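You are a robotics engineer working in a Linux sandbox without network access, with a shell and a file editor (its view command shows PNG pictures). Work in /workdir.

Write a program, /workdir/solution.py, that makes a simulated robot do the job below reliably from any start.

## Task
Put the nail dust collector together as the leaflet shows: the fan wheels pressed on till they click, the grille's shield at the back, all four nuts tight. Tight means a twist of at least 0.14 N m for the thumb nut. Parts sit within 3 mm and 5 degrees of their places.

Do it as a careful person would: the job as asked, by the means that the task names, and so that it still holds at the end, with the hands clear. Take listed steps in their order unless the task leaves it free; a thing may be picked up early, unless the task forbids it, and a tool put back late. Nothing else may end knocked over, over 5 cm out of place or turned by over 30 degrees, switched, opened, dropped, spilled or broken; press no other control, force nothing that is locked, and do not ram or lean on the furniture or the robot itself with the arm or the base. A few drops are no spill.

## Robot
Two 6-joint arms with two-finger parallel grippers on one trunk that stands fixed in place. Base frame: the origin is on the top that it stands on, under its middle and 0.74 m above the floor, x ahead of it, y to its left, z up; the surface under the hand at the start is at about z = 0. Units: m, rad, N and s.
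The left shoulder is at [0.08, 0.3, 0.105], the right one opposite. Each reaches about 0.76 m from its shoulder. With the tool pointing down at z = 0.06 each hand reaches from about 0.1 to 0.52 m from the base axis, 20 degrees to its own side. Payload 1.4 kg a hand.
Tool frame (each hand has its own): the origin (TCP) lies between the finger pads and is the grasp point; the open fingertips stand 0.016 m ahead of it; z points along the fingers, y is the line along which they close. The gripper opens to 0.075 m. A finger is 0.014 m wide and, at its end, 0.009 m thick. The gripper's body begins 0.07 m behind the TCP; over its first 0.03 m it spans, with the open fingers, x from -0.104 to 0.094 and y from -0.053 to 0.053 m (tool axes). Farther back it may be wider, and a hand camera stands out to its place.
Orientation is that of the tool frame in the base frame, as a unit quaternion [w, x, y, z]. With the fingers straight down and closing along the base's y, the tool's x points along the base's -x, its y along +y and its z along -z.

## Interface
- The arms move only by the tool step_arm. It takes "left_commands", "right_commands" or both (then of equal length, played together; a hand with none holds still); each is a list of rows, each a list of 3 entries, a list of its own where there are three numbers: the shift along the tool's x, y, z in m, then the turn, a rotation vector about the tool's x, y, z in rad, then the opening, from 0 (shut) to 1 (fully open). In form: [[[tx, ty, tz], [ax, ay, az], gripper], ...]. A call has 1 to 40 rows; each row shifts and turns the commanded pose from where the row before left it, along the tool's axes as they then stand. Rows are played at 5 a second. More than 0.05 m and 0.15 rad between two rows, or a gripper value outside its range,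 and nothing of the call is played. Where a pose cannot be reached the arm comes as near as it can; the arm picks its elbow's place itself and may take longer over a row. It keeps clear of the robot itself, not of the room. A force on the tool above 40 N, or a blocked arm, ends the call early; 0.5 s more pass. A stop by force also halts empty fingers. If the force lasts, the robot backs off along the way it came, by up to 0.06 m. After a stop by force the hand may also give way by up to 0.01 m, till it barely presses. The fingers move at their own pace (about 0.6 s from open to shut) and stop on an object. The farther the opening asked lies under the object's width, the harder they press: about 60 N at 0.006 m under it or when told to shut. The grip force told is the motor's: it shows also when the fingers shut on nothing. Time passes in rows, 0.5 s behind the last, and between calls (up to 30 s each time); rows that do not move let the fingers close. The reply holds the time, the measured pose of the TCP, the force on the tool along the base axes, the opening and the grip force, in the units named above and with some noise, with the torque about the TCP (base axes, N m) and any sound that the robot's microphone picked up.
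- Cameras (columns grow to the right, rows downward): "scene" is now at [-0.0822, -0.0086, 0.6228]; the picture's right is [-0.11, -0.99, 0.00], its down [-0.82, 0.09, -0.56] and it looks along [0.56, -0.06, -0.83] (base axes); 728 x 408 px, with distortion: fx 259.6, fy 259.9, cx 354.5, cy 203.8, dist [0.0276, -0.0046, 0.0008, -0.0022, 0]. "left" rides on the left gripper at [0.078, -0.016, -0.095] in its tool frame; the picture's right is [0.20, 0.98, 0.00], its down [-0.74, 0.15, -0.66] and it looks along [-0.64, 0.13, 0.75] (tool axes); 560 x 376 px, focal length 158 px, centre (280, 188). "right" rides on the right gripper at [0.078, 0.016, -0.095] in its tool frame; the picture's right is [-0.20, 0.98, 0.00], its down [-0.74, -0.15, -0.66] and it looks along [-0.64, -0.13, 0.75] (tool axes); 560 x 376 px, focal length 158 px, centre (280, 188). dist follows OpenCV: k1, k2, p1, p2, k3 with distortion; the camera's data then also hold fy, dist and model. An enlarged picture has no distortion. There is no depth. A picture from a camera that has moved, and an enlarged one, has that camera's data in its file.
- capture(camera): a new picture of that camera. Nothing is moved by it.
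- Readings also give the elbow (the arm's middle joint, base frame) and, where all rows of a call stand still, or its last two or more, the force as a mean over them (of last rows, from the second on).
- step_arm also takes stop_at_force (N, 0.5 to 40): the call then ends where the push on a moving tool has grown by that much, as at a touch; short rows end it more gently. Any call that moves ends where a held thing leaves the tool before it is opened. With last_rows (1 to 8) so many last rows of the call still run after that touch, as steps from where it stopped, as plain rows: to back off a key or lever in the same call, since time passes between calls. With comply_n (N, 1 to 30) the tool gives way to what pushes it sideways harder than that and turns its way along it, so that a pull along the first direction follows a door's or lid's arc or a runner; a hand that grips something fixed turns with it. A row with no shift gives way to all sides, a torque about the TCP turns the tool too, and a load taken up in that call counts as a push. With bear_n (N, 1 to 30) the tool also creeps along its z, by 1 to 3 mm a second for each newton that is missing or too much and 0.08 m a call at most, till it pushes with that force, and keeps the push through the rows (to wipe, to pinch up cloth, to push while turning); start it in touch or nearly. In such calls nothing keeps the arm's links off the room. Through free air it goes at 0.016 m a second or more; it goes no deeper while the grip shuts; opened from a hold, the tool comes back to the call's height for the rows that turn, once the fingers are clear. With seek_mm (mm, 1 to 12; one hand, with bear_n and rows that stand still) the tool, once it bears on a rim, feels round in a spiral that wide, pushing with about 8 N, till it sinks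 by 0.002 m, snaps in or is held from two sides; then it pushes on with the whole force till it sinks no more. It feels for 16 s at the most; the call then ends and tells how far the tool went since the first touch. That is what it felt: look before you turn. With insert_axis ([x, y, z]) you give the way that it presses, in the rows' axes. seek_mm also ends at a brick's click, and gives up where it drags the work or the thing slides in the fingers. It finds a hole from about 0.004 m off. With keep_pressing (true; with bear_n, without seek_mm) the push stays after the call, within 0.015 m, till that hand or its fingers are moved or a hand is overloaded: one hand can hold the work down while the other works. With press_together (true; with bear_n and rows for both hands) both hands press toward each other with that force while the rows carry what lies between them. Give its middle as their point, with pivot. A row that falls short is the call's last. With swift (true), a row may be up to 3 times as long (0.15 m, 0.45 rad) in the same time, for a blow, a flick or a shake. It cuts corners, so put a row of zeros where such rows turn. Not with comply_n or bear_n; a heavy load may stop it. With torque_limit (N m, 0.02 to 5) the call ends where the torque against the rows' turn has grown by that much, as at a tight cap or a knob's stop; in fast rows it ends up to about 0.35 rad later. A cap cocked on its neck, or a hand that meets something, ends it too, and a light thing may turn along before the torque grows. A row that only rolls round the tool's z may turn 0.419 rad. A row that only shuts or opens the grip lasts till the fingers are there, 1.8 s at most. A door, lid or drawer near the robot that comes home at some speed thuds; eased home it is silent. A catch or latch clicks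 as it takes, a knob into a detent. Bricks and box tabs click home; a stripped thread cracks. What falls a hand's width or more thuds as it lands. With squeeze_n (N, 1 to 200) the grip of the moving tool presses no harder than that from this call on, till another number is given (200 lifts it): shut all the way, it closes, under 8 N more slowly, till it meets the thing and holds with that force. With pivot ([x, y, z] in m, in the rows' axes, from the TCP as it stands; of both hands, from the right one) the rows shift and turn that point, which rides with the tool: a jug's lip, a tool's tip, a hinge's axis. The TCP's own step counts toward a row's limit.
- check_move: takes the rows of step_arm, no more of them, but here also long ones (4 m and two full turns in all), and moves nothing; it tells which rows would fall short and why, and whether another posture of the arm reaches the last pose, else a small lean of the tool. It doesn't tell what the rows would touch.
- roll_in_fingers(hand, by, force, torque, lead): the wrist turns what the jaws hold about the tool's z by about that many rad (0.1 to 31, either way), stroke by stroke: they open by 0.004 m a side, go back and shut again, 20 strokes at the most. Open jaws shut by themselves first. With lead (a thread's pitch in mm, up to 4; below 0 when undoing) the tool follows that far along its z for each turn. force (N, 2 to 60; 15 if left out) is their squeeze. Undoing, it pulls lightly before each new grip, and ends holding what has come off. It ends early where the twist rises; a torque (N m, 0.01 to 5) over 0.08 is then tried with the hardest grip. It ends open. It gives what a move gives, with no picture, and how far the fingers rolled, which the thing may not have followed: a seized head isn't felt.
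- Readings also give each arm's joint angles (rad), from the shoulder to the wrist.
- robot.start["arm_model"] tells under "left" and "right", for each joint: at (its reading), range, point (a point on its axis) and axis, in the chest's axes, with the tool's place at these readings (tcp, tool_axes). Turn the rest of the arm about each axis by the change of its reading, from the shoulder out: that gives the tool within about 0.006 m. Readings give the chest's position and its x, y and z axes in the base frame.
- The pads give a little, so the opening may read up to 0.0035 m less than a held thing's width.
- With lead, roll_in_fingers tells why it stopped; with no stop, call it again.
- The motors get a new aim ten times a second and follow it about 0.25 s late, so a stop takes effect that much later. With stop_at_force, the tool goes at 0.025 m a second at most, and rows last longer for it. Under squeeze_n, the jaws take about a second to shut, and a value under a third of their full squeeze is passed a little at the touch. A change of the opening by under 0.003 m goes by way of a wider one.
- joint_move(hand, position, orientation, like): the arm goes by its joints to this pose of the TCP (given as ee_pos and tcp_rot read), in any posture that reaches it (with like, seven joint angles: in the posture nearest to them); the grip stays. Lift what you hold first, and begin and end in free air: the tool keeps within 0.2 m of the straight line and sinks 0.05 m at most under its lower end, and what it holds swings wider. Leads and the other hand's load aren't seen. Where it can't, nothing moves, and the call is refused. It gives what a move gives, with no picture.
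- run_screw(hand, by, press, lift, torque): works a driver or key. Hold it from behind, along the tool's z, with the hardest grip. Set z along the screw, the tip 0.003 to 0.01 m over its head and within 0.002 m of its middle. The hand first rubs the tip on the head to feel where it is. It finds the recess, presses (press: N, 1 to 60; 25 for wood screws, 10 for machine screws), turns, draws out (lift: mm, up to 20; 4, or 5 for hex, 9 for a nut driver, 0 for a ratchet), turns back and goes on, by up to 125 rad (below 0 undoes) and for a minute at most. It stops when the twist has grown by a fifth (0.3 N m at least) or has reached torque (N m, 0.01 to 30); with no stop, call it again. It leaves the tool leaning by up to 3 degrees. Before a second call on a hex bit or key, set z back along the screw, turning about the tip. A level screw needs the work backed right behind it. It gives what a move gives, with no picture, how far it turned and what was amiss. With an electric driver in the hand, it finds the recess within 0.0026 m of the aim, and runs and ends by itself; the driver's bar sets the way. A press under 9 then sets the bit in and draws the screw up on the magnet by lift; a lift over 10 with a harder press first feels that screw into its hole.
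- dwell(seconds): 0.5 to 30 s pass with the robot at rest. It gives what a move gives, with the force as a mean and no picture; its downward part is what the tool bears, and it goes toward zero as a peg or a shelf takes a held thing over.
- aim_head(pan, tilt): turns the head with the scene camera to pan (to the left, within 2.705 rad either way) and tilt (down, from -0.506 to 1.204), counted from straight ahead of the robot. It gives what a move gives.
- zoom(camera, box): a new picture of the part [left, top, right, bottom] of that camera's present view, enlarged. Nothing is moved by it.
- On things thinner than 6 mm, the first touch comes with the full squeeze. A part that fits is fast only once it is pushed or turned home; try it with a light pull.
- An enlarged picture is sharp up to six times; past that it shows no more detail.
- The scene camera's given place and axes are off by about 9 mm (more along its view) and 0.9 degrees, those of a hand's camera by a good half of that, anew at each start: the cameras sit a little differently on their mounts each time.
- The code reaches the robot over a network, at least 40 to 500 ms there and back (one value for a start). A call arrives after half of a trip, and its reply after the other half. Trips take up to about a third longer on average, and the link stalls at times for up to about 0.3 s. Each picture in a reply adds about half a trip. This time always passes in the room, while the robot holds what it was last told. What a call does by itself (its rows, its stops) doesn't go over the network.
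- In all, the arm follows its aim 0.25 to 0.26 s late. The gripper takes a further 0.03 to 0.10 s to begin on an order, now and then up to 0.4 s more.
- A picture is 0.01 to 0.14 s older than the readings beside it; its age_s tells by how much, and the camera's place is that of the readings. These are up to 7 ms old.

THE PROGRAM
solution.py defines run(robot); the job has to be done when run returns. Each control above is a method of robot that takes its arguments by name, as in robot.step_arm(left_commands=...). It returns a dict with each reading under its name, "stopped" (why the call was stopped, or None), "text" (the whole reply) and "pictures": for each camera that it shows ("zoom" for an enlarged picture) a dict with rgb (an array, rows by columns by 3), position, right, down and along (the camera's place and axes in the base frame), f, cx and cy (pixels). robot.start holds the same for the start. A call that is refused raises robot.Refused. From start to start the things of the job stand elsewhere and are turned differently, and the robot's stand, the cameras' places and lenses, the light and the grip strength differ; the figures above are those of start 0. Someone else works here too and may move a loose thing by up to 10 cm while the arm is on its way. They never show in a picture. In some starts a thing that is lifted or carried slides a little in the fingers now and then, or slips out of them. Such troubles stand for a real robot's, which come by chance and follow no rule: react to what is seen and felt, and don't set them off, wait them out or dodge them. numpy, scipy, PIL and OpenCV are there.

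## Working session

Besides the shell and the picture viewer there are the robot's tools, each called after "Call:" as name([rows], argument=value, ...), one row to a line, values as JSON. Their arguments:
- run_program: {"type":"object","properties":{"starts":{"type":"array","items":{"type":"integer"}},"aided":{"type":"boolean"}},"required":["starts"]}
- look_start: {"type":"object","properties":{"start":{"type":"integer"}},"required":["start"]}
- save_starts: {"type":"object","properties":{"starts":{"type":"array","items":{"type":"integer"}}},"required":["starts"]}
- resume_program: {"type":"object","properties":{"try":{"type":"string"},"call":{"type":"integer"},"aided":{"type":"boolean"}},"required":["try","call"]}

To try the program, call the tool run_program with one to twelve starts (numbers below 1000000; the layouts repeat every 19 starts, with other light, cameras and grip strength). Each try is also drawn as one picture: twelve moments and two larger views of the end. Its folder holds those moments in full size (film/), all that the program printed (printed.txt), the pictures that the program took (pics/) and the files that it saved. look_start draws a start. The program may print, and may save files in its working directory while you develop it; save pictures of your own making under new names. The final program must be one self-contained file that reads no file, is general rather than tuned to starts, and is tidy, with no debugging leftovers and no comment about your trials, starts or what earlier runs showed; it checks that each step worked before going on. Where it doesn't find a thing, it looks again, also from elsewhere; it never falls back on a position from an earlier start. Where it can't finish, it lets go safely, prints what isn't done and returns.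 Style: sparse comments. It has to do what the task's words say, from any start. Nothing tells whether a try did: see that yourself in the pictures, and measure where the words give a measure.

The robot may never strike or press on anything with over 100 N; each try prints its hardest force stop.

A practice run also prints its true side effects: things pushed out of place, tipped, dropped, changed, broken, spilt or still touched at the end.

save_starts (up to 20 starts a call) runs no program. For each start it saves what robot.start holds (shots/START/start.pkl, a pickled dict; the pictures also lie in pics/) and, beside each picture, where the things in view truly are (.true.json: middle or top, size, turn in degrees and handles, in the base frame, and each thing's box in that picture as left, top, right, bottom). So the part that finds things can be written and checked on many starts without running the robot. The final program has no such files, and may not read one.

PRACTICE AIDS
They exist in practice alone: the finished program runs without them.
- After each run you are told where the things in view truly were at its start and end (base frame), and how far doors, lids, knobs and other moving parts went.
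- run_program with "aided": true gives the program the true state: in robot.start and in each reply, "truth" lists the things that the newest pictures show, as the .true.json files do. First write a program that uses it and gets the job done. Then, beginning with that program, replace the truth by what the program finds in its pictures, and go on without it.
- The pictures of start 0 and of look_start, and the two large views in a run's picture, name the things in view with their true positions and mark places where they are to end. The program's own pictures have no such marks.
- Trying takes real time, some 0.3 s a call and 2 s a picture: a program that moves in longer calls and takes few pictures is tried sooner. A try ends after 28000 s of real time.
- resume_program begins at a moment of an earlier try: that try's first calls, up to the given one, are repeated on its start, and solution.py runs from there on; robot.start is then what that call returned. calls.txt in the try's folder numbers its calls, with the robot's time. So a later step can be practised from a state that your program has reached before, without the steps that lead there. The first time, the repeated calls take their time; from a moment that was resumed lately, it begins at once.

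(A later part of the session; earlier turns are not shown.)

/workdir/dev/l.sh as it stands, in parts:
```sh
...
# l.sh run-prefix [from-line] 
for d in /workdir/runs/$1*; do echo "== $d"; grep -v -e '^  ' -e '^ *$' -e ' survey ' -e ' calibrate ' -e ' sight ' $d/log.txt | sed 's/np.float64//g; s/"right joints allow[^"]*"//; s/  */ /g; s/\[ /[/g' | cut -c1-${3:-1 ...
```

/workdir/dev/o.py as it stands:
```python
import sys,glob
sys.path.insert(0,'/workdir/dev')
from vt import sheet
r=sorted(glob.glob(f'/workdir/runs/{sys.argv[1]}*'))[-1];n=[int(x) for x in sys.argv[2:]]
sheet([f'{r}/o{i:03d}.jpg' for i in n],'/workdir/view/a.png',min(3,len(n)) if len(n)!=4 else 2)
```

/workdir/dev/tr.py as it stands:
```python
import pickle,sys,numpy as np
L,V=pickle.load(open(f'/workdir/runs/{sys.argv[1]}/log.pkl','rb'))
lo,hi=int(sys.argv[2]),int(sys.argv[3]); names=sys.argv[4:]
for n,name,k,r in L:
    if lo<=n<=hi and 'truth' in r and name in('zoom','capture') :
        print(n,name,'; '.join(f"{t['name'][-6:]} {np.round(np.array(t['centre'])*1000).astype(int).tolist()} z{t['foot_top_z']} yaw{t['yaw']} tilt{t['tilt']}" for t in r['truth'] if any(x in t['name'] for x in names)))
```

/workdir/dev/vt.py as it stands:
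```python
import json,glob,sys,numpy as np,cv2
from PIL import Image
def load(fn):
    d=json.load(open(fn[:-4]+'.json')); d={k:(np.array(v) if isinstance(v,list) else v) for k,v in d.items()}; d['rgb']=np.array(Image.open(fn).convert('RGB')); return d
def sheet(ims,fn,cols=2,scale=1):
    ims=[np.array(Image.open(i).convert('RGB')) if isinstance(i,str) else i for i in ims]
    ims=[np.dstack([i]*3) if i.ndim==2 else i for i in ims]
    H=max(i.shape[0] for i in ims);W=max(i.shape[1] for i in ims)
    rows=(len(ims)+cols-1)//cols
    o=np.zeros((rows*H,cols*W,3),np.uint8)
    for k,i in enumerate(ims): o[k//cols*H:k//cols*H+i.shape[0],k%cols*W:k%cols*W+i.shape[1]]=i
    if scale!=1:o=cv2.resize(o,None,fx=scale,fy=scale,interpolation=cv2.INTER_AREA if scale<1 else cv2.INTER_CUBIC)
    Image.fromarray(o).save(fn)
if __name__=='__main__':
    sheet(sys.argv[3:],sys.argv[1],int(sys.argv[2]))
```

Call:
run_program(starts=[0,1,3,4,5,6,7,8,9,10,13,16], aided=true)

```text
start 0: the program ran to its end; ended at 2143 s after 1267 calls; force stops 0; side effects: none; picture: runs/038_start0/film.png
truly, at the start (base frame, m): dust collector case middle [0.462, -0.209, 0.041], turned 126.0 degrees; fan motor middle [0.199, 0.094, 0.014], turned -146.0 degrees; pleated filter middle [0.559, -0.426, 0.011], turned 159.0 degrees; fan motor middle [0.414, -0.035, 0.014], turned -135.0 degrees; pleated filter middle [0.664, -0.529, 0.011], turned -85.0 degrees; fan guard middle [0.527, -0.61, 0.011], turned 111.0 degrees; top grille middle [0.3, -0.36, 0.014], turned 141.0 degrees; wrist rest middle [0.699, -0.346, 0.018], turned -41.0 degrees; fan wheel middle [0.222, -0.117, 0.008], turned -24.0 degrees; fan wheel middle [0.022, -0.155, 0.008], turned -162.0 degrees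; thumb nut middle [0.325, -0.113, 0.008], turned 148.0 degrees; thumb nut middle [0.347, -0.068, 0.008], turned 141.0 degrees; thumb nut middle [0.302, -0.003, 0.008], turned -36.0 degrees; thumb nut middle [0.202, -0.018, 0.008], turned -24.0 degrees; bamboo tray middle [0.252, 0.426, 0.015], turned 45.0 degrees; dust collector leaflet middle [0.198, -0.566, 0.133], turned 130.0 degrees
truly, at the end (base frame, m): dust collector case middle [0.319, -0.124, 0.041], turned 125.0 degrees; pleated filter middle [0.32, -0.177, 0.056], turned -55.0 degrees; fan motor middle [0.27, -0.105, 0.021], turned 133.0 degrees; pleated filter middle [0.27, -0.104, 0.056], turned -56.0 degrees; fan guard middle [0.295, -0.141, 0.053], turned 125.0 degrees; top grille middle [0.295, -0.14, 0.081], turned 125.0 degrees; wrist rest middle [0.366, -0.091, 0.063], turned -55.0 degrees; thumb nut middle [0.209, -0.082, 0.078], turned 24.0 degrees; thumb nut middle [0.322, -0.242, 0.078], turned -14.0 degrees; thumb nut middle [0.268, -0.04, 0.078], turned -23.0 degrees; thumb nut middle [0.381, -0.2, 0.078], turned -135.0 degrees; bamboo tray middle [0.252, 0.426, 0.015], turned 45.0 degrees
Trying again: row 1 steps farther than a row can; nothing moved
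Done.

start 1: the program ran to its end; ended at 3553 s after 2125 calls; force stops 3, the hardest at 40 N; side effects: none; picture: runs/038_start1/film.png
truly, at the start (base frame, m): dust collector case middle [0.48, -0.216, 0.041], turned 142.0 degrees; pleated filter middle [0.565, -0.407, 0.011], turned 146.0 degrees; fan motor middle [0.332, -0.06, 0.014], turned 15.0 degrees; pleated filter middle [0.656, -0.507, 0.011], turned -151.0 degrees; fan guard middle [0.518, -0.565, 0.011], turned 131.0 degrees; top grille middle [0.345, -0.354, 0.014], turned 137.0 degrees; wrist rest middle [0.683, -0.349, 0.018], turned -55.0 degrees; fan wheel middle [0.171, -0.205, 0.008], turned 132.0 degrees; fan wheel middle [0.099, -0.039, 0.008], turned 136.0 degrees; thumb nut middle [0.39, -0.093, 0.008], turned 75.0 degrees; thumb nut middle [0.282, -0.213, 0.008], turned 42.0 degrees; thumb nut middle [0.304, 0.033, 0.008], turned 163.0 degrees; thumb nut middle [0.18, -0.008, 0.008], turned 98.0 degrees; bamboo tray middle [0.252, 0.426, 0.015], turned 45.0 degrees; dust collector leaflet middle [0.249, -0.604, 0.133], turned 134.0 degrees
truly, at the end (base frame, m): dust collector case middle [0.319, -0.084, 0.041], turned 141.0 degrees; pleated filter middle [0.334, -0.134, 0.056], turned -38.0 degrees; pleated filter middle [0.266, -0.079, 0.056], turned -39.0 degrees; fan guard middle [0.301, -0.108, 0.053], turned -39.0 degrees; top grille middle [0.302, -0.106, 0.081], turned 141.0 degrees; wrist rest middle [0.355, -0.039, 0.063], turned -39.0 degrees; thumb nut middle [0.247, -0.017, 0.078], turned 3.0 degrees; thumb nut middle [0.4, -0.141, 0.078], turned 33.0 degrees; thumb nut middle [0.202, -0.073, 0.078], turned -91.0 degrees; thumb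 nut middle [0.354, -0.197, 0.078], turned -13.0 degrees; bamboo tray middle [0.252, 0.426, 0.015], turned 45.0 degrees
Trying again: the motor does not stay in place
Trying again: the motor sits badly in the fingers
Trying again: the motor sits badly in the fingers
Done.

start 3: the program ran to its end; ended at 4602 s after 2260 calls; force stops 0; side effects: none; picture: runs/038_start3/film.png
truly, at the start (base frame, m): dust collector case middle [0.529, -0.285, 0.041], turned 146.0 degrees; fan motor middle [0.243, 0.053, 0.014], turned -135.0 degrees; pleated filter middle [0.593, -0.497, 0.011], turned 135.0 degrees; fan motor middle [0.265, -0.099, 0.014], turned 34.0 degrees; fan guard middle [0.537, -0.699, 0.011], turned -3.0 degrees; top grille middle [0.371, -0.415, 0.014], turned 152.0 degrees; wrist rest middle [0.74, -0.429, 0.018], turned -36.0 degrees; fan wheel middle [0.292, -0.178, 0.008], turned 49.0 degrees; fan wheel middle [0.191, -0.235, 0.008], turned 115.0 degrees; thumb nut middle [0.429, -0.101, 0.008], turned -160.0 degrees; thumb nut middle [0.357, -0.127, 0.008], turned -96.0 degrees; thumb nut middle [0.254, -0.033, 0.008], turned -1.0 degrees; thumb nut middle [0.302, 0.06, 0.008], turned -150.0 degrees; bamboo tray middle [0.323, 0.356, 0.015], turned 45.0 degrees; dust collector leaflet middle [0.206, -0.545, 0.133], turned 132.0 degrees
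truly, at the end (base frame, m): dust collector case middle [0.221, -0.072, 0.041], turned 159.0 degrees; pleated filter middle [0.252, -0.117, 0.056], turned -21.0 degrees; pleated filter middle [0.169, -0.083, 0.056], turned 159.0 degrees; fan guard middle [0.21, -0.101, 0.053], turned -21.0 degrees; top grille middle [0.21, -0.099, 0.081], turned 159.0 degrees; wrist rest middle [0.241, -0.019, 0.063], turned -21.0 degrees; thumb nut middle [0.314, -0.102, 0.078], turned -174.0 degrees; thumb nut middle [0.105, -0.098, 0.078], turned 0.0 degrees; thumb nut middle [0.288, -0.169, 0.078], turned -42.0 degrees; thumb nut middle [0.132, -0.031, 0.078], turned -160.0 degrees; bamboo tray middle [0.323, 0.356, 0.015], turned 45.0 degrees
Trying again: the motor sits badly in the fingers
Trying again: the motor sits badly in the fingers
Trying again: the motor sits badly in the fingers
Trying again: the motor sits badly in the fingers
Done.

start 4: the program ran to its end; ended at 2191 s after 1177 calls; force stops 1, the hardest at 40 N; side effects: none; picture: runs/038_start4/film.png
truly, at the start (base frame, m): dust collector case middle [0.461, -0.188, 0.041], turned 130.0 degrees; fan motor middle [0.155, -0.123, 0.014], turned -17.0 degrees; pleated filter middle [0.543, -0.391, 0.011], turned -160.0 degrees; fan motor middle [0.08, -0.149, 0.014], turned -118.0 degrees; pleated filter middle [0.651, -0.527, 0.011], turned -152.0 degrees; fan guard middle [0.47, -0.523, 0.011], turned -35.0 degrees; top grille middle [0.308, -0.373, 0.014], turned 132.0 degrees; wrist rest middle [0.713, -0.387, 0.018], turned 152.0 degrees; fan wheel middle [0.201, -0.213, 0.008], turned -135.0 degrees; fan wheel middle [0.267, -0.107, 0.008], turned 37.0 degrees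; thumb nut middle [0.367, -0.026, 0.008], turned 163.0 degrees; thumb nut middle [0.34, 0.017, 0.008], turned 134.0 degrees; thumb nut middle [0.337, -0.074, 0.008], turned -140.0 degrees; thumb nut middle [0.188, 0.023, 0.008], turned 50.0 degrees; bamboo tray middle [0.252, 0.426, 0.015], turned 45.0 degrees; dust collector leaflet middle [0.197, -0.565, 0.133], turned 130.0 degrees
truly, at the end (base frame, m): dust collector case middle [0.364, -0.159, 0.041], turned 125.0 degrees; pleated filter middle [0.364, -0.212, 0.056], turned -55.0 degrees; pleated filter middle [0.315, -0.141, 0.056], turned -55.0 degrees; fan guard middle [0.341, -0.176, 0.053], turned -55.0 degrees; top grille middle [0.34, -0.175, 0.081], turned 125.0 degrees; wrist rest middle [0.41, -0.126, 0.063], turned 125.0 degrees; thumb nut middle [0.426, -0.235, 0.078], turned 14.0 degrees; thumb nut middle [0.254, -0.117, 0.078], turned 84.0 degrees; thumb nut middle [0.312, -0.076, 0.078], turned 177.0 degrees; thumb nut middle [0.367, -0.277, 0.078], turned -48.0 degrees; bamboo tray middle [0.252, 0.426, 0.015], turned 45.0 degrees
Trying again: the motor is not where it was
Done.

start 5: the program ran to its end; ended at 3056 s after 1497 calls; force stops 0; side effects: none; picture: runs/038_start5/film.png
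truly, at the start (base frame, m): dust collector case middle [0.542, -0.262, 0.041], turned 134.0 degrees; fan motor middle [0.195, 0.016, 0.014], turned -92.0 degrees; pleated filter middle [0.621, -0.45, 0.011], turned 84.0 degrees; fan motor middle [0.186, -0.192, 0.014], turned -61.0 degrees; pleated filter middle [0.697, -0.561, 0.011], turned 101.0 degrees; fan guard middle [0.575, -0.661, 0.011], turned -40.0 degrees; top grille middle [0.38, -0.424, 0.014], turned 144.0 degrees; fan wheel middle [0.303, -0.247, 0.008], turned -61.0 degrees; fan wheel middle [0.276, -0.069, 0.008], turned 49.0 degrees; thumb nut middle [0.412, -0.166, 0.008], turned 49.0 degrees; thumb nut middle [0.325, -0.129, 0.008], turned -129.0 degrees; thumb nut middle [0.369, -0.057, 0.008], turned -12.0 degrees; thumb nut middle [0.426, -0.091, 0.008], turned -173.0 degrees; bamboo tray middle [0.323, 0.356, 0.015], turned 45.0 degrees; dust collector leaflet middle [0.298, -0.664, 0.133], turned 132.0 degrees
truly, at the end (base frame, m): dust collector case middle [0.28, -0.036, 0.041], turned 137.0 degrees; pleated filter middle [0.291, -0.087, 0.056], turned 137.0 degrees; pleated filter middle [0.225, -0.027, 0.056], turned 137.0 degrees; fan guard middle [0.259, -0.058, 0.053], turned 137.0 degrees; top grille middle [0.261, -0.058, 0.081], turned 138.0 degrees; wrist rest middle [0.318, 0.006, 0.063], turned 137.0 degrees; thumb nut middle [0.212, 0.035, 0.078], turned 129.0 degrees; thumb nut middle [0.307, -0.151, 0.078], turned -41.0 degrees; thumb nut middle [0.356, -0.098, 0.078], turned -50.0 degrees; thumb nut middle [0.163, -0.018, 0.078], turned -98.0 degrees; bamboo tray middle [0.323, 0.356, 0.015], turned 45.0 degrees
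Trying again: the motor sits badly in the fingers
Done.

start 6: the program ran to its end; ended at 4220 s after 2067 calls; force stops 1, the hardest at 40 N; side effects: none; picture: runs/038_start6/film.png
truly, at the start (base frame, m): dust collector case middle [0.546, -0.279, 0.041], turned 142.0 degrees; fan motor middle [0.339, -0.228, 0.014], turned 154.0 degrees; fan motor middle [0.268, -0.21, 0.014], turned -57.0 degrees; pleated filter middle [0.534, -0.533, 0.011], turned 49.0 degrees; fan guard middle [0.562, -0.698, 0.011], turned 25.0 degrees; top grille middle [0.371, -0.426, 0.014], turned 146.0 degrees; wrist rest middle [0.756, -0.564, 0.018], turned 92.0 degrees; fan wheel middle [0.209, -0.328, 0.008], turned 145.0 degrees; fan wheel middle [0.132, -0.116, 0.008], turned 110.0 degrees; thumb nut middle [0.464, -0.134, 0.008], turned 174.0 degrees; thumb nut middle [0.374, -0.183, 0.008], turned 75.0 degrees; thumb nut middle [0.349, -0.083, 0.008], turned 41.0 degrees; thumb nut middle [0.27, -0.044, 0.008], turned 110.0 degrees; bamboo tray middle [0.323, 0.356, 0.015], turned 45.0 degrees; dust collector leaflet middle [0.228, -0.588, 0.133], turned 134.0 degrees
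truly, at the end (base frame, m): dust collector case middle [0.277, -0.04, 0.041], turned 141.0 degrees; pleated filter middle [0.223, -0.034, 0.056], turned 141.0 degrees; pleated filter middle [0.293, -0.091, 0.056], turned 141.0 degrees; fan guard middle [0.259, -0.063, 0.053], turned 141.0 degrees; top grille middle [0.26, -0.063, 0.081], turned 141.0 degrees; wrist rest middle [0.313, 0.004, 0.063], turned 141.0 degrees; thumb nut middle [0.16, -0.03, 0.078], turned -128.0 degrees; thumb nut middle [0.312, -0.153, 0.078], turned 59.0 degrees; thumb nut middle [0.358, -0.097, 0.078], turned -33.0 degrees; thumb nut middle [0.205, 0.026, 0.078], turned 97.0 degrees; bamboo tray middle [0.323, 0.356, 0.015], turned 45.0 degrees
Trying again: the motor sits badly in the fingers
Trying again: the guard could not be picked up
Trying again: the arm was stopped: stopped in row 7 (right hand): the held thing left the tool; the commanded pose is now the measured one
Done.

start 7: the program ran to its end; ended at 3219 s after 1722 calls; force stops 3, the hardest at 40 N; side effects: none; picture: runs/038_start7/film.png
truly, at the start (base frame, m): dust collector case middle [0.457, -0.222, 0.041], turned 135.0 degrees; fan motor middle [0.353, -0.077, 0.014], turned 26.0 degrees; pleated filter middle [0.55, -0.402, 0.011], turned 95.0 degrees; fan motor middle [0.081, -0.128, 0.014], turned -100.0 degrees; pleated filter middle [0.642, -0.491, 0.011], turned -137.0 degrees; fan guard middle [0.496, -0.557, 0.011], turned 130.0 degrees; top grille middle [0.337, -0.39, 0.014], turned 138.0 degrees; wrist rest middle [0.708, -0.358, 0.018], turned 145.0 degrees; fan wheel middle [0.202, -0.255, 0.008], turned -92.0 degrees; fan wheel middle [0.232, -0.044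, 0.008], turned 146.0 degrees; thumb nut middle [0.41, -0.038, 0.008], turned -77.0 degrees; thumb nut middle [0.369, -0.002, 0.008], turned -5.0 degrees; thumb nut middle [0.195, 0.03, 0.008], turned 167.0 degrees; thumb nut middle [0.298, 0.06, 0.008], turned -170.0 degrees; bamboo tray middle [0.252, 0.426, 0.015], turned 45.0 degrees; dust collector leaflet middle [0.255, -0.587, 0.133], turned 138.0 degrees
truly, at the end (base frame, m): dust collector case middle [0.319, -0.119, 0.041], turned 133.0 degrees; pleated filter middle [0.328, -0.171, 0.056], turned 133.0 degrees; pleated filter middle [0.268, -0.106, 0.056], turned -47.0 degrees; fan guard middle [0.298, -0.138, 0.053], turned -47.0 degrees; top grille middle [0.298, -0.138, 0.081], turned 133.0 degrees; wrist rest middle [0.361, -0.08, 0.063], turned 133.0 degrees; thumb nut middle [0.205, -0.092, 0.078], turned -92.0 degrees; thumb nut middle [0.338, -0.235, 0.078], turned -51.0 degrees; thumb nut middle [0.391, -0.186, 0.078], turned 70.0 degrees; thumb nut middle [0.257, -0.043, 0.078], turned 155.0 degrees; bamboo tray middle [0.252, 0.426, 0.015], turned 45.0 degrees
Trying again: the motor sits badly in the fingers
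Trying again: the fingers missed the nut
Done.

start 8: the program ran to its end; ended at 2176 s after 1117 calls; force stops 0; side effects: none; picture: runs/038_start8/film.png
truly, at the start (base frame, m): dust collector case middle [0.52, -0.307, 0.041], turned 137.0 degrees; fan motor middle [0.39, -0.166, 0.014], turned -129.0 degrees; pleated filter middle [0.617, -0.463, 0.011], turned 140.0 degrees; fan motor middle [0.462, -0.1, 0.014], turned 123.0 degrees; pleated filter middle [0.699, -0.568, 0.011], turned -93.0 degrees; fan guard middle [0.557, -0.622, 0.011], turned -44.0 degrees; top grille middle [0.362, -0.441, 0.014], turned 138.0 degrees; wrist rest middle [0.729, -0.427, 0.018], turned 134.0 degrees; fan wheel middle [0.211, -0.282, 0.008], turned 163.0 degrees; fan wheel middle [0.213, -0.086, 0.008], turned 33.0 degrees; thumb nut middle [0.301, -0.154, 0.008], turned -52.0 degrees; thumb nut middle [0.376, -0.219, 0.008], turned 123.0 degrees; thumb nut middle [0.344, -0.093, 0.008], turned 76.0 degrees; thumb nut middle [0.302, 0.061, 0.008], turned -175.0 degrees; bamboo tray middle [0.323, 0.356, 0.015], turned 45.0 degrees; dust collector leaflet middle [0.24, -0.62, 0.133], turned 131.0 degrees
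truly, at the end (base frame, m): dust collector case middle [0.261, -0.06, 0.041], turned 141.0 degrees; pleated filter middle [0.276, -0.111, 0.056], turned -39.0 degrees; fan motor middle [0.208, -0.056, 0.021], turned 62.0 degrees; pleated filter middle [0.209, -0.057, 0.056], turned -39.0 degrees; fan guard middle [0.241, -0.084, 0.053], turned 141.0 degrees; top grille middle [0.242, -0.084, 0.081], turned 141.0 degrees; wrist rest middle [0.296, -0.016, 0.063], turned 141.0 degrees; thumb nut middle [0.341, -0.117, 0.078], turned -63.0 degrees; thumb nut middle [0.189, 0.006, 0.078], turned 135.0 degrees; thumb nut middle [0.296, -0.173, 0.078], turned 57.0 degrees; thumb nut middle [0.143, -0.05, 0.078], turned 149.0 degrees; bamboo tray middle [0.323, 0.356, 0.015], turned 45.0 degrees
Done.

start 9: the program ran to its end; ended at 3391 s after 1813 calls; force stops 1, the hardest at 40 N; side effects: none; picture: runs/038_start9/film.png
truly, at the start (base frame, m): dust collector case middle [0.46, -0.202, 0.041], turned 135.0 degrees; fan motor middle [0.323, -0.098, 0.014], turned 157.0 degrees; pleated filter middle [0.563, -0.407, 0.011], turned 132.0 degrees; fan motor middle [0.212, 0.036, 0.014], turned -167.0 degrees; pleated filter middle [0.431, -0.486, 0.011], turned -36.0 degrees; fan guard middle [0.555, -0.597, 0.011], turned 112.0 degrees; top grille middle [0.305, -0.361, 0.014], turned 142.0 degrees; wrist rest middle [0.701, -0.38, 0.018], turned -25.0 degrees; fan wheel middle [0.196, -0.152, 0.008], turned 1.0 degrees; fan wheel middle [0.074, -0.113, 0.008], turned -117.0 degrees; thumb nut middle [0.42, -0.042, 0.008], turned 62.0 degrees; thumb nut middle [0.341, -0.022, 0.008], turned 27.0 degrees; thumb nut middle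 [0.238, -0.017, 0.008], turned -145.0 degrees; thumb nut middle [0.286, 0.021, 0.008], turned 145.0 degrees; bamboo tray middle [0.252, 0.426, 0.015], turned 45.0 degrees; dust collector leaflet middle [0.212, -0.586, 0.133], turned 136.0 degrees
truly, at the end (base frame, m): dust collector case middle [0.371, -0.127, 0.041], turned 123.0 degrees; pleated filter middle [0.322, -0.106, 0.056], turned 123.0 degrees; pleated filter middle [0.371, -0.18, 0.056], turned -57.0 degrees; fan guard middle [0.346, -0.143, 0.053], turned 123.0 degrees; top grille middle [0.347, -0.143, 0.081], turned 123.0 degrees; wrist rest middle [0.419, -0.096, 0.063], turned 123.0 degrees; thumb nut middle [0.369, -0.245, 0.078], turned -124.0 degrees; thumb nut middle [0.263, -0.08, 0.078], turned -15.0 degrees; thumb nut middle [0.429, -0.206, 0.078], turned 40.0 degrees; thumb nut middle [0.323, -0.041, 0.078], turned 33.0 degrees; bamboo tray middle [0.252, 0.426, 0.015], turned 45.0 degrees
Trying again: the motor sits badly in the fingers
Trying again: the case is not where it was
Done.

start 10: the program ran to its end; ended at 1038 s after 575 calls; force stops 1, the hardest at 40 N; side effects: none; picture: runs/038_start10/film.png
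truly, at the start (base frame, m): dust collector case middle [0.52, -0.291, 0.041], turned 139.0 degrees; fan motor middle [0.377, -0.029, 0.014], turned 145.0 degrees; pleated filter middle [0.606, -0.485, 0.011], turned 137.0 degrees; fan motor middle [0.413, -0.081, 0.014], turned 110.0 degrees; pleated filter middle [0.707, -0.567, 0.011], turned 154.0 degrees; fan guard middle [0.566, -0.709, 0.011], turned 65.0 degrees; top grille middle [0.406, -0.434, 0.014], turned 134.0 degrees; wrist rest middle [0.752, -0.429, 0.018], turned -57.0 degrees; fan wheel middle [0.275, -0.243, 0.008], turned -137.0 degrees; fan wheel middle [0.165, -0.15, 0.008], turned 71.0 degrees; thumb nut middle [0.364, -0.159, 0.008], turned 47.0 degrees; thumb nut middle [0.273, -0.133, 0.008], turned -16.0 degrees; thumb nut middle [0.231, -0.059, 0.008], turned -81.0 degrees; thumb nut middle [0.309, -0.003, 0.008], turned 110.0 degrees; bamboo tray middle [0.323, 0.356, 0.015], turned 45.0 degrees; dust collector leaflet middle [0.279, -0.563, 0.133], turned 135.0 degrees
truly, at the end (base frame, m): dust collector case middle [0.258, -0.025, 0.041], turned 147.0 degrees; fan motor middle [0.278, -0.074, 0.021], turned -39.0 degrees; pleated filter middle [0.425, -0.251, 0.011], turned 81.0 degrees; fan motor middle [0.205, -0.026, 0.021], turned 64.0 degrees; pleated filter middle [0.707, -0.567, 0.011], turned 154.0 degrees; fan guard middle [0.566, -0.709, 0.011], turned 65.0 degrees; top grille middle [0.406, -0.434, 0.014], turned 134.0 degrees; wrist rest middle [0.752, -0.429, 0.018], turned -57.0 degrees; fan wheel middle [0.278, -0.074, 0.033], turned -21.0 degrees; fan wheel middle [0.205, -0.026, 0.033], turned 76.0 degrees; thumb nut middle [0.364, -0.159, 0.008], turned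 47.0 degrees; thumb nut middle [0.421, -0.146, 0.008], turned -15.0 degrees; thumb nut middle [0.31, -0.312, 0.008], turned -169.0 degrees; thumb nut middle [0.135, 0.142, 0.008], turned 66.0 degrees; bamboo tray middle [0.323, 0.356, 0.015], turned 45.0 degrees
Trying again: the guard is out of reach
Trying again: the guard is out of reach
Trying again: the guard is out of reach
Trying again: the guard is out of reach
Trying again: the guard is out of reach
Not done: guard 1, filter 1, filter 2, grille 1, nut 1, nut 2, nut 3, nut 4, rest 1

start 13: the program ran to its end; ended at 1158 s after 580 calls; force stops 0; side effects: none; picture: runs/038_start13/film.png
truly, at the start (base frame, m): dust collector case middle [0.518, -0.317, 0.041], turned 136.0 degrees; fan motor middle [0.293, -0.269, 0.014], turned -33.0 degrees; pleated filter middle [0.642, -0.514, 0.011], turned 33.0 degrees; fan motor middle [0.524, -0.134, 0.014], turned 141.0 degrees; pleated filter middle [0.739, -0.58, 0.011], turned -61.0 degrees; fan guard middle [0.556, -0.623, 0.011], turned 155.0 degrees; top grille middle [0.373, -0.44, 0.014], turned 135.0 degrees; wrist rest middle [0.775, -0.434, 0.018], turned 125.0 degrees; fan wheel middle [0.201, -0.287, 0.008], turned 147.0 degrees; fan wheel middle [0.137, -0.182, 0.008], turned 128.0 degrees; thumb nut middle [0.385, -0.19, 0.008], turned 179.0 degrees; thumb nut middle [0.475, -0.16, 0.008], turned -76.0 degrees; thumb nut middle [0.204, -0.102, 0.008], turned 131.0 degrees; thumb nut middle [0.39, -0.054, 0.008], turned 131.0 degrees; bamboo tray middle [0.323, 0.356, 0.015], turned 45.0 degrees; dust collector leaflet middle [0.202, -0.54, 0.133], turned 134.0 degrees
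truly, at the end (base frame, m): dust collector case middle [0.318, -0.043, 0.041], turned 132.0 degrees; fan motor middle [0.325, -0.094, 0.021], turned 68.0 degrees; pleated filter middle [0.642, -0.514, 0.011], turned 33.0 degrees; fan motor middle [0.266, -0.031, 0.021], turned -107.0 degrees; pleated filter middle [0.739, -0.58, 0.011], turned -61.0 degrees; fan guard middle [0.556, -0.623, 0.011], turned 155.0 degrees; top grille middle [0.373, -0.44, 0.014], turned 135.0 degrees; wrist rest middle [0.775, -0.434, 0.018], turned 125.0 degrees; fan wheel middle [0.325, -0.106, 0.038], turned -65.0 degrees; fan wheel middle [0.137, -0.182, 0.008], turned 128.0 degrees; thumb nut middle [0.385, -0.19, 0.008], turned 179.0 degrees; thumb nut middle [0.475, -0.16, 0.008], turned -76.0 degrees; thumb nut middle [0.204, -0.102, 0.008], turned 131.0 degrees; thumb nut middle [0.178, 0.103, 0.008], turned 177.0 degrees; bamboo tray middle [0.323, 0.356, 0.015], turned 45.0 degrees
Trying again: the wheel did not click
Trying again: the wheel did not click
Trying again: the wheel did not click
Trying again: the wheel did not click
Trying again: the wheel did not click
Not done: wheel 1, wheel 2, guard 1, filter 1, filter 2, grille 1, nut 1, nut 2, nut 3, nut 4, rest 1

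start 16: the program ran to its end; ended at 1094 s after 620 calls; force stops 0; side effects: none; picture: runs/038_start16/film.png
truly, at the start (base frame, m): dust collector case middle [0.538, -0.288, 0.041], turned -138.0 degrees; fan motor middle [0.464, -0.183, 0.014], turned -55.0 degrees; pleated filter middle [0.636, -0.51, 0.011], turned -27.0 degrees; fan motor middle [0.257, -0.109, 0.014], turned -3.0 degrees; pleated filter middle [0.741, -0.655, 0.011], turned -137.0 degrees; fan guard middle [0.516, -0.742, 0.011], turned -83.0 degrees; top grille middle [0.397, -0.466, 0.014], turned 122.0 degrees; wrist rest middle [0.746, -0.404, 0.018], turned 140.0 degrees; fan wheel middle [0.187, -0.298, 0.008], turned 151.0 degrees; fan wheel middle [0.116, -0.185, 0.008], turned -117.0 degrees; thumb nut middle [0.335, -0.12, 0.008], turned 156.0 degrees; thumb nut middle [0.398, -0.119, 0.008], turned 0.0 degrees; thumb nut middle [0.444, -0.058, 0.008], turned -28.0 degrees; thumb nut middle [0.153, -0.112, 0.008], turned -179.0 degrees; bamboo tray middle [0.323, 0.356, 0.015], turned 45.0 degrees; dust collector leaflet middle [0.224, -0.56, 0.133], turned 135.0 degrees
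truly, at the end (base frame, m): dust collector case middle [0.253, -0.029, 0.041], turned 146.0 degrees; fan motor middle [0.201, -0.029, 0.021], turned -100.0 degrees; pleated filter middle [0.636, -0.51, 0.011], turned -27.0 degrees; pleated filter middle [0.741, -0.655, 0.011], turned -137.0 degrees; fan guard middle [0.516, -0.742, 0.011], turned -83.0 degrees; top grille middle [0.397, -0.466, 0.014], turned 122.0 degrees; wrist rest middle [0.746, -0.404, 0.018], turned 140.0 degrees; fan wheel middle [0.187, -0.298, 0.008], turned 151.0 degrees; fan wheel middle [0.272, -0.081, 0.042], turned -17.0 degrees; thumb nut middle [0.332, -0.264, 0.008], turned 111.0 degrees; thumb nut middle [0.398, -0.119, 0.008], turned 0.0 degrees; thumb nut middle [0.444, -0.058, 0.008], turned -28.0 degrees; thumb nut middle [0.153, -0.112, 0.008], turned -179.0 degrees; bamboo tray middle [0.323, 0.356, 0.015], turned 45.0 degrees
Trying again: the motor sits badly in the fingers
Trying again: the motor sits badly in the fingers
Trying again: the wheel did not click
Trying again: the wheel did not click
Trying again: the wheel did not click
Trying again: the wheel did not click
Trying again: the wheel did not click
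Not done: wheel 1, wheel 2, guard 1, filter 1, filter 2, grille 1, nut 1, nut 2, nut 3, nut 4, rest 1
```

```bash
cd /workdir; for s in 0 1 3 4 5 6 7 8 9 10 13 16; do echo "== $s: $(grep CHECKPOINT runs/038_start$s/log.txt | awk '{printf "%s ",$2}') $(tail -1 runs/038_start$s/log.txt)"; grep -e TROUBLE -e HEARD -e STOPPED runs/038_start$s/log.txt | grep -v 'torque grew' | cut -c1-130; done
```

```text
== 0: 261s 505s 539s 655s 701s 768s 841s 922s 992s 1267s 1540s 1779s 2014s 2131s  1267 2143s real 3823 cpu 348 
428 577s TROUBLE Traceback (most recent call last):
956 1516s STOPPED step_arm stopped in row 13 (right hand): the held thing left the tool; the commanded pose is now the measured on
== 1: 224s 726s 2030s 2087s 2122s 2243s 2309s 2392s 2441s 2681s 2942s 3207s 3446s 3539s  2125 3553s real 5948 cpu 519 
355 648s STOPPED step_arm stopped in row 5 (right hand): the force on the tool passed its limit at 40 N (the readings are from aft
520 856s TROUBLE the motor does not stay in place 
722 1163s TROUBLE the motor sits badly in the fingers 
1083 1719s TROUBLE the motor sits badly in the fingers 
1224 1930s STOPPED step_arm stopped in row 6 (right hand): the force on the tool passed its limit at 40 N (the readings are from a
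1288 2024s STOPPED step_arm stopped in row 6 (right hand): the force on the tool passed its limit at 40 N (the readings are from a
== 3: 260s 1765s 2407s 2482s 2540s 2644s 2740s 2856s 2918s 3308s 3580s 4003s 4460s 4586s  2260 4602s real 6819 cpu 606 
592 1224s TROUBLE the motor sits badly in the fingers 
791 1663s TROUBLE the motor sits badly in the fingers 
984 2024s TROUBLE the motor sits badly in the fingers 
1132 2297s TROUBLE the motor sits badly in the fingers 
== 4: 229s 552s 707s 761s 807s 860s 902s 973s 1036s 1304s 1572s 1820s 2068s 2178s  1177 2191s real 3729 cpu 312 
129 250s TROUBLE the motor is not where it was 
203 380s STOPPED step_arm stopped in row 5 (right hand): the force on the tool passed its limit at 40 N (the readings are from aft
== 5: 299s 960s 1209s 1302s 1360s 1473s 1563s 1652s 1740s 2040s 2346s 2624s 2910s 3041s  1497 3056s real 5117 cpu 442 
357 733s TROUBLE the motor sits badly in the fingers 
== 6: 239s 826s 2162s 2229s 2278s 2586s 2648s 2749s 2828s 3124s 3430s 3742s 4036s 4204s  2067 4220s real 6459 cpu 426 
231 509s STOPPED step_arm stopped in row 5 (right hand): the force on the tool passed its limit at 40 N (the readings are from aft
814 1615s TROUBLE the motor sits badly in the fingers 
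1242 2388s HEARD heard: thud 
1306 2505s TROUBLE the guard could not be picked up 
1705 3382s STOPPED step_arm stopped in row 10 (right hand): the held thing left the tool; the commanded pose is now the measured o
1714 3398s STOPPED step_arm stopped in row 5 (right hand): the held thing left the tool; the commanded pose is now the measured on
1989 4054s STOPPED step_arm stopped in row 4 (right hand): the arm was blocked (hand on something outside); the commanded pose is 
2018 4122s STOPPED step_arm stopped in row 7 (right hand): the held thing left the tool; the commanded pose is now the measured on
2018 4122s TROUBLE the arm was stopped: stopped in row 7 (right hand): the held thing left the tool; the commanded pose is now the
== 7: 234s 1354s 1566s 1629s 1684s 1738s 1795s 1862s 1938s 2255s 2573s 2829s 3086s 3205s  1722 3219s real 5526 cpu 441 
352 677s STOPPED step_arm stopped in row 5 (right hand): the force on the tool passed its limit at 40 N (the readings are from aft
430 811s TROUBLE the motor sits badly in the fingers 
483 901s STOPPED step_arm stopped in row 5 (right hand): the force on the tool passed its limit at 40 N (the readings are from aft
607 1120s STOPPED step_arm stopped in row 5 (right hand): the force on the tool passed its limit at 40 N (the readings are from af
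1135 1961s TROUBLE the fingers missed the nut 
== 8: 237s 304s 342s 409s 462s 566s 712s 786s 858s 1138s 1461s 1771s 2022s 2162s  1117 2176s real 3650 cpu 279 
750 1390s STOPPED step_arm stopped in row 6 (right hand): the held thing left the tool; the commanded pose is now the measured one
775 1431s STOPPED step_arm stopped in row 6 (right hand): the held thing left the tool; the commanded pose is now the measured one
== 9: 249s 1287s 1831s 1961s 2027s 2118s 2158s 2223s 2268s 2531s 2786s 3046s 3291s 3376s  1813 3391s real 5787 cpu 556 
140 292s TROUBLE the motor sits badly in the fingers 
450 868s TROUBLE the case is not where it was 
606 1172s STOPPED step_arm stopped in row 5 (right hand): the force on the tool passed its limit at 40 N (the readings are from af
== 10: 286s 351s 751s 816s 895s  575 1038s real 1583 cpu 205 
327 616s STOPPED step_arm stopped in row 6 (right hand): the force on the tool passed its limit at 40 N (the readings are from aft
522 942s TROUBLE the guard is out of reach 
534 954s TROUBLE the guard is out of reach 
546 974s TROUBLE the guard is out of reach 
558 994s TROUBLE the guard is out of reach 
570 1014s TROUBLE the guard is out of reach 
== 13: 222s 802s 867s  580 1158s real 1735 cpu 226 
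482 956s TROUBLE the wheel did not click 
507 1006s TROUBLE the wheel did not click 
529 1052s TROUBLE the wheel did not click 
551 1097s TROUBLE the wheel did not click 
575 1146s TROUBLE the wheel did not click 
== 16: 242s 377s 646s  620 1094s real 1763 cpu 256 
211 403s TROUBLE the motor sits badly in the fingers 
240 460s TROUBLE the motor sits badly in the fingers 
524 892s TROUBLE the wheel did not click 
547 940s TROUBLE the wheel did not click 
570 989s TROUBLE the wheel did not click 
592 1035s TROUBLE the wheel did not click 
615 1083s TROUBLE the wheel did not click 
```

```bash
cd /workdir; f(){ awk -v a=$2 -v b=$3 '$1>=a && $1<=b' runs/038_start$1/log.txt | grep -v -e ' survey ' -e ' calibrate ' -e ' sight ' | sed 's/np.float64//g; s/  */ /g; s/\[ /[/g' | cut -c1-${4:-120}; }; declare -f f > dev/f.sh; echo 'f "$@"' >> dev/f.sh; sed -i 's/038_start$1/$1/; s#runs/#/workdir/runs/#' dev/f.sh; cat dev/f.sh; f 3 120 330 | grep -v -e settled -e 'measure case' -e 'held 0.4' | head -70
```

```text
f () 
{ 
    awk -v a=$2 -v b=$3 '$1>=a && $1<=b' /workdir/runs/$1/log.txt | grep -v -e ' survey ' -e ' calibrate ' -e ' sight ' | sed 's/np.float64//g; s/  */ /g; s/\[ /[/g' | cut -c1-${4:-120}
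}
f "$@"
125 260s CHECKPOINT 0 
125 260s fetch motor [344.6 -269.8] [(1.4), (1.4), (1.5)] 
128 284s measure motor 0.74 [3.8 -1.7 -3.9 -0.2 -0.1 -0.2] #16
132 292s at grasp motor 1.0 [0.9 -0.1 0.9 -0.1 -0.2 -0.2] [0.1 -0.5 -0.7 0.4 0.4 0.5] 
133 293s grip 30.4 56.1 [1.2 -0. 2. -0. 0.1 -0. ] 
135 295s held 1 0.71 [0.8 -0.6 -0.1 -0.1 -0.1 0.3] #17
135 295s turn 1.7 
148 319s hover [-1.3 -1. 15.2 -0.3 -0.1 0.1] 
156 335s hover [-1.2 -1.8 14.8 -0.8 0.1 -0. ] 
164 351s hover [0.4 -2.4 14.9 -0.7 -0.1 0.3] 
172 367s hover [0.9 -2.2 14.9 -0.7 -0.1 -0.3] 
180 383s hover [0.8 -2.9 15. -1. 0.2 0.1] 
181 389s dipped [1.7 -3.6 17.8 -1. -0.3 0. ] [-4.7, -6.0, 17.7] 
182 394s stirred [1.5 -3.7 18.6 -0.7 -0.9 0.2] [-4.5, -5.1, 17.8] 
192 409s hover [-0.1 -2.7 15.1 -0.7 0. 0.1] 
200 425s hover [-0.1 -2.8 14.8 -0.9 0.1 -0.2] 
208 441s hover [0.1 -3.1 14.8 -0.7 -0.2 0.2] 
216 457s hover [0.4 -3.5 14.7 -0.9 -0.2 0.2] 
224 473s hover [0.2 -3.6 14.9 -1.1 0.2 -0.1] 
225 479s dipped [1.1 -4.1 17.8 -0.9 -0.7 0. ] [-5.6, -6.1, 17.4] 
226 484s stirred [1.4 -4.1 18. -0.7 -0.7 0.1] [-3.8, -4.8, 18.2] 
236 501s hover [0.3 -3.7 15. -0.8 0.2 -0.2] 
244 517s hover [1.2 -4.1 14.9 -1.1 0.2 -0.1] 
252 534s hover [1.6 -3.9 15.7 -0.3 0.4 -0.1] 
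260 550s hover [2.5 -4.7 13.9 -1.7 -0.7 -0.2] 
268 566s hover [4. -0.6 14.5 -0.6 -0.1 -0.2] 
269 571s dipped [3.9 -0.8 17.9 -0.1 -0.3 -0. ] [-4.4, -7.9, 18.4] 
270 576s stirred [3.7 -0.8 18.2 -0.1 -0.8 -0.1] [-4.4, -7.2, 17.5] 
280 594s hover [-0.1 -1.2 15. -0.5 -0. 0. ] 
288 610s hover [0.1 -1.8 14.5 -0.7 -0.4 0.2] 
296 626s hover [-0.5 -2.1 15.1 -0.9 0.4 -0. ] 
304 642s hover [0. -2.6 14.5 -1. -0.2 0.3] 
312 658s hover [0.3 -2.2 14.9 -0.8 0. 0.1] 
313 664s dipped [0.6 -4.1 18.7 -0.6 -0.2 0.1] [-4.4, -5.5, 16.8] 
314 669s stirred [1.9 -4.5 18.9 -0.6 -0.6 0.3] [-3.6, -5.6, 17.4] 
325 685s hover [-2.6 -2.4 15.3 -0.3 0.2 -0.2] 
```

```bash
cd /workdir; chmod +x dev/f.sh; bash dev/f.sh 038_start3 135 160;  python3 dev/tr.py 038_start3 135 185 case motor | cut -c1-250 | head -8; python3 dev/o.py 038_start3 17 18 19 20 21 22
```

```text
135 295s held 1 0.71 [0.8 -0.6 -0.1 -0.1 -0.1 0.3] #17
135 295s turn 1.7 
139 304s measure case 0.63 [-0.2 -1.2 1. -0.7 -0. -0.1] #18
146 319s settled 1.61 
147 319s held 0.4 0.68 [-0.1 -0. 0.2 0. 0. -0. ] #19
148 319s measure case 0.59 [1.1 -1. 0.2 -1. 0. 0.2] #20
148 319s hover [-1.3 -1. 15.2 -0.3 -0.1 0.1] 
154 335s settled 1.95 
155 335s held 0.4 0.67 [-0. 0. -0. -0. 0. -0.] #21
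156 335s measure case 0.56 [0.9 -0.1 0.2 -0.9 -0.3 0.2] #22
156 335s hover [-1.2 -1.8 14.8 -0.8 0.1 -0. ] 
135 zoom r case [217, -77, 41] z[0.0, 0.081] yaw157.0 tilt0;  motor [243, 53, 14] z[0.0, 0.028] yaw-135.0 tilt0;  motor [344, -272, 34] z[0.02, 0.048] yaw79.0 tilt1
139 zoom r case [217, -77, 41] z[0.0, 0.081] yaw157.0 tilt0;  motor [243, 53, 14] z[0.0, 0.028] yaw-135.0 tilt0;  motor [245, -121, 102] z[0.088, 0.116] yaw-140.0 tilt1
147 zoom r case [217, -77, 41] z[0.0, 0.081] yaw157.0 tilt0;  motor [243, 53, 14] z[0.0, 0.028] yaw-135.0 tilt0;  motor [247, -120, 42] z[0.027, 0.056] yaw-140.0 tilt2
148 zoom r case [217, -77, 41] z[0.0, 0.081] yaw157.0 tilt0;  motor [243, 53, 14] z[0.0, 0.028] yaw-135.0 tilt0;  motor [247, -120, 42] z[0.027, 0.056] yaw-140.0 tilt2
155 zoom r case [217, -77, 41] z[0.0, 0.081] yaw157.0 tilt0;  motor [243, 53, 14] z[0.0, 0.028] yaw-135.0 tilt0;  motor [247, -120, 42] z[0.027, 0.056] yaw-140.0 tilt2
156 zoom r case [217, -77, 41] z[0.0, 0.081] yaw157.0 tilt0;  motor [243, 53, 14] z[0.0, 0.028] yaw-135.0 tilt0;  motor [247, -120, 42] z[0.027, 0.056] yaw-140.0 tilt2
163 zoom r case [217, -77, 41] z[0.0, 0.081] yaw157.0 tilt0;  motor [243, 53, 14] z[0.0, 0.028] yaw-135.0 tilt0;  motor [247, -118, 42] z[0.027, 0.056] yaw-140.0 tilt2
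164 zoom r case [217, -77, 41] z[0.0, 0.081] yaw157.0 tilt0;  motor [243, 53, 14] z[0.0, 0.028] yaw-135.0 tilt0;  motor [247, -118, 42] z[0.027, 0.056] yaw-140.0 tilt2
```

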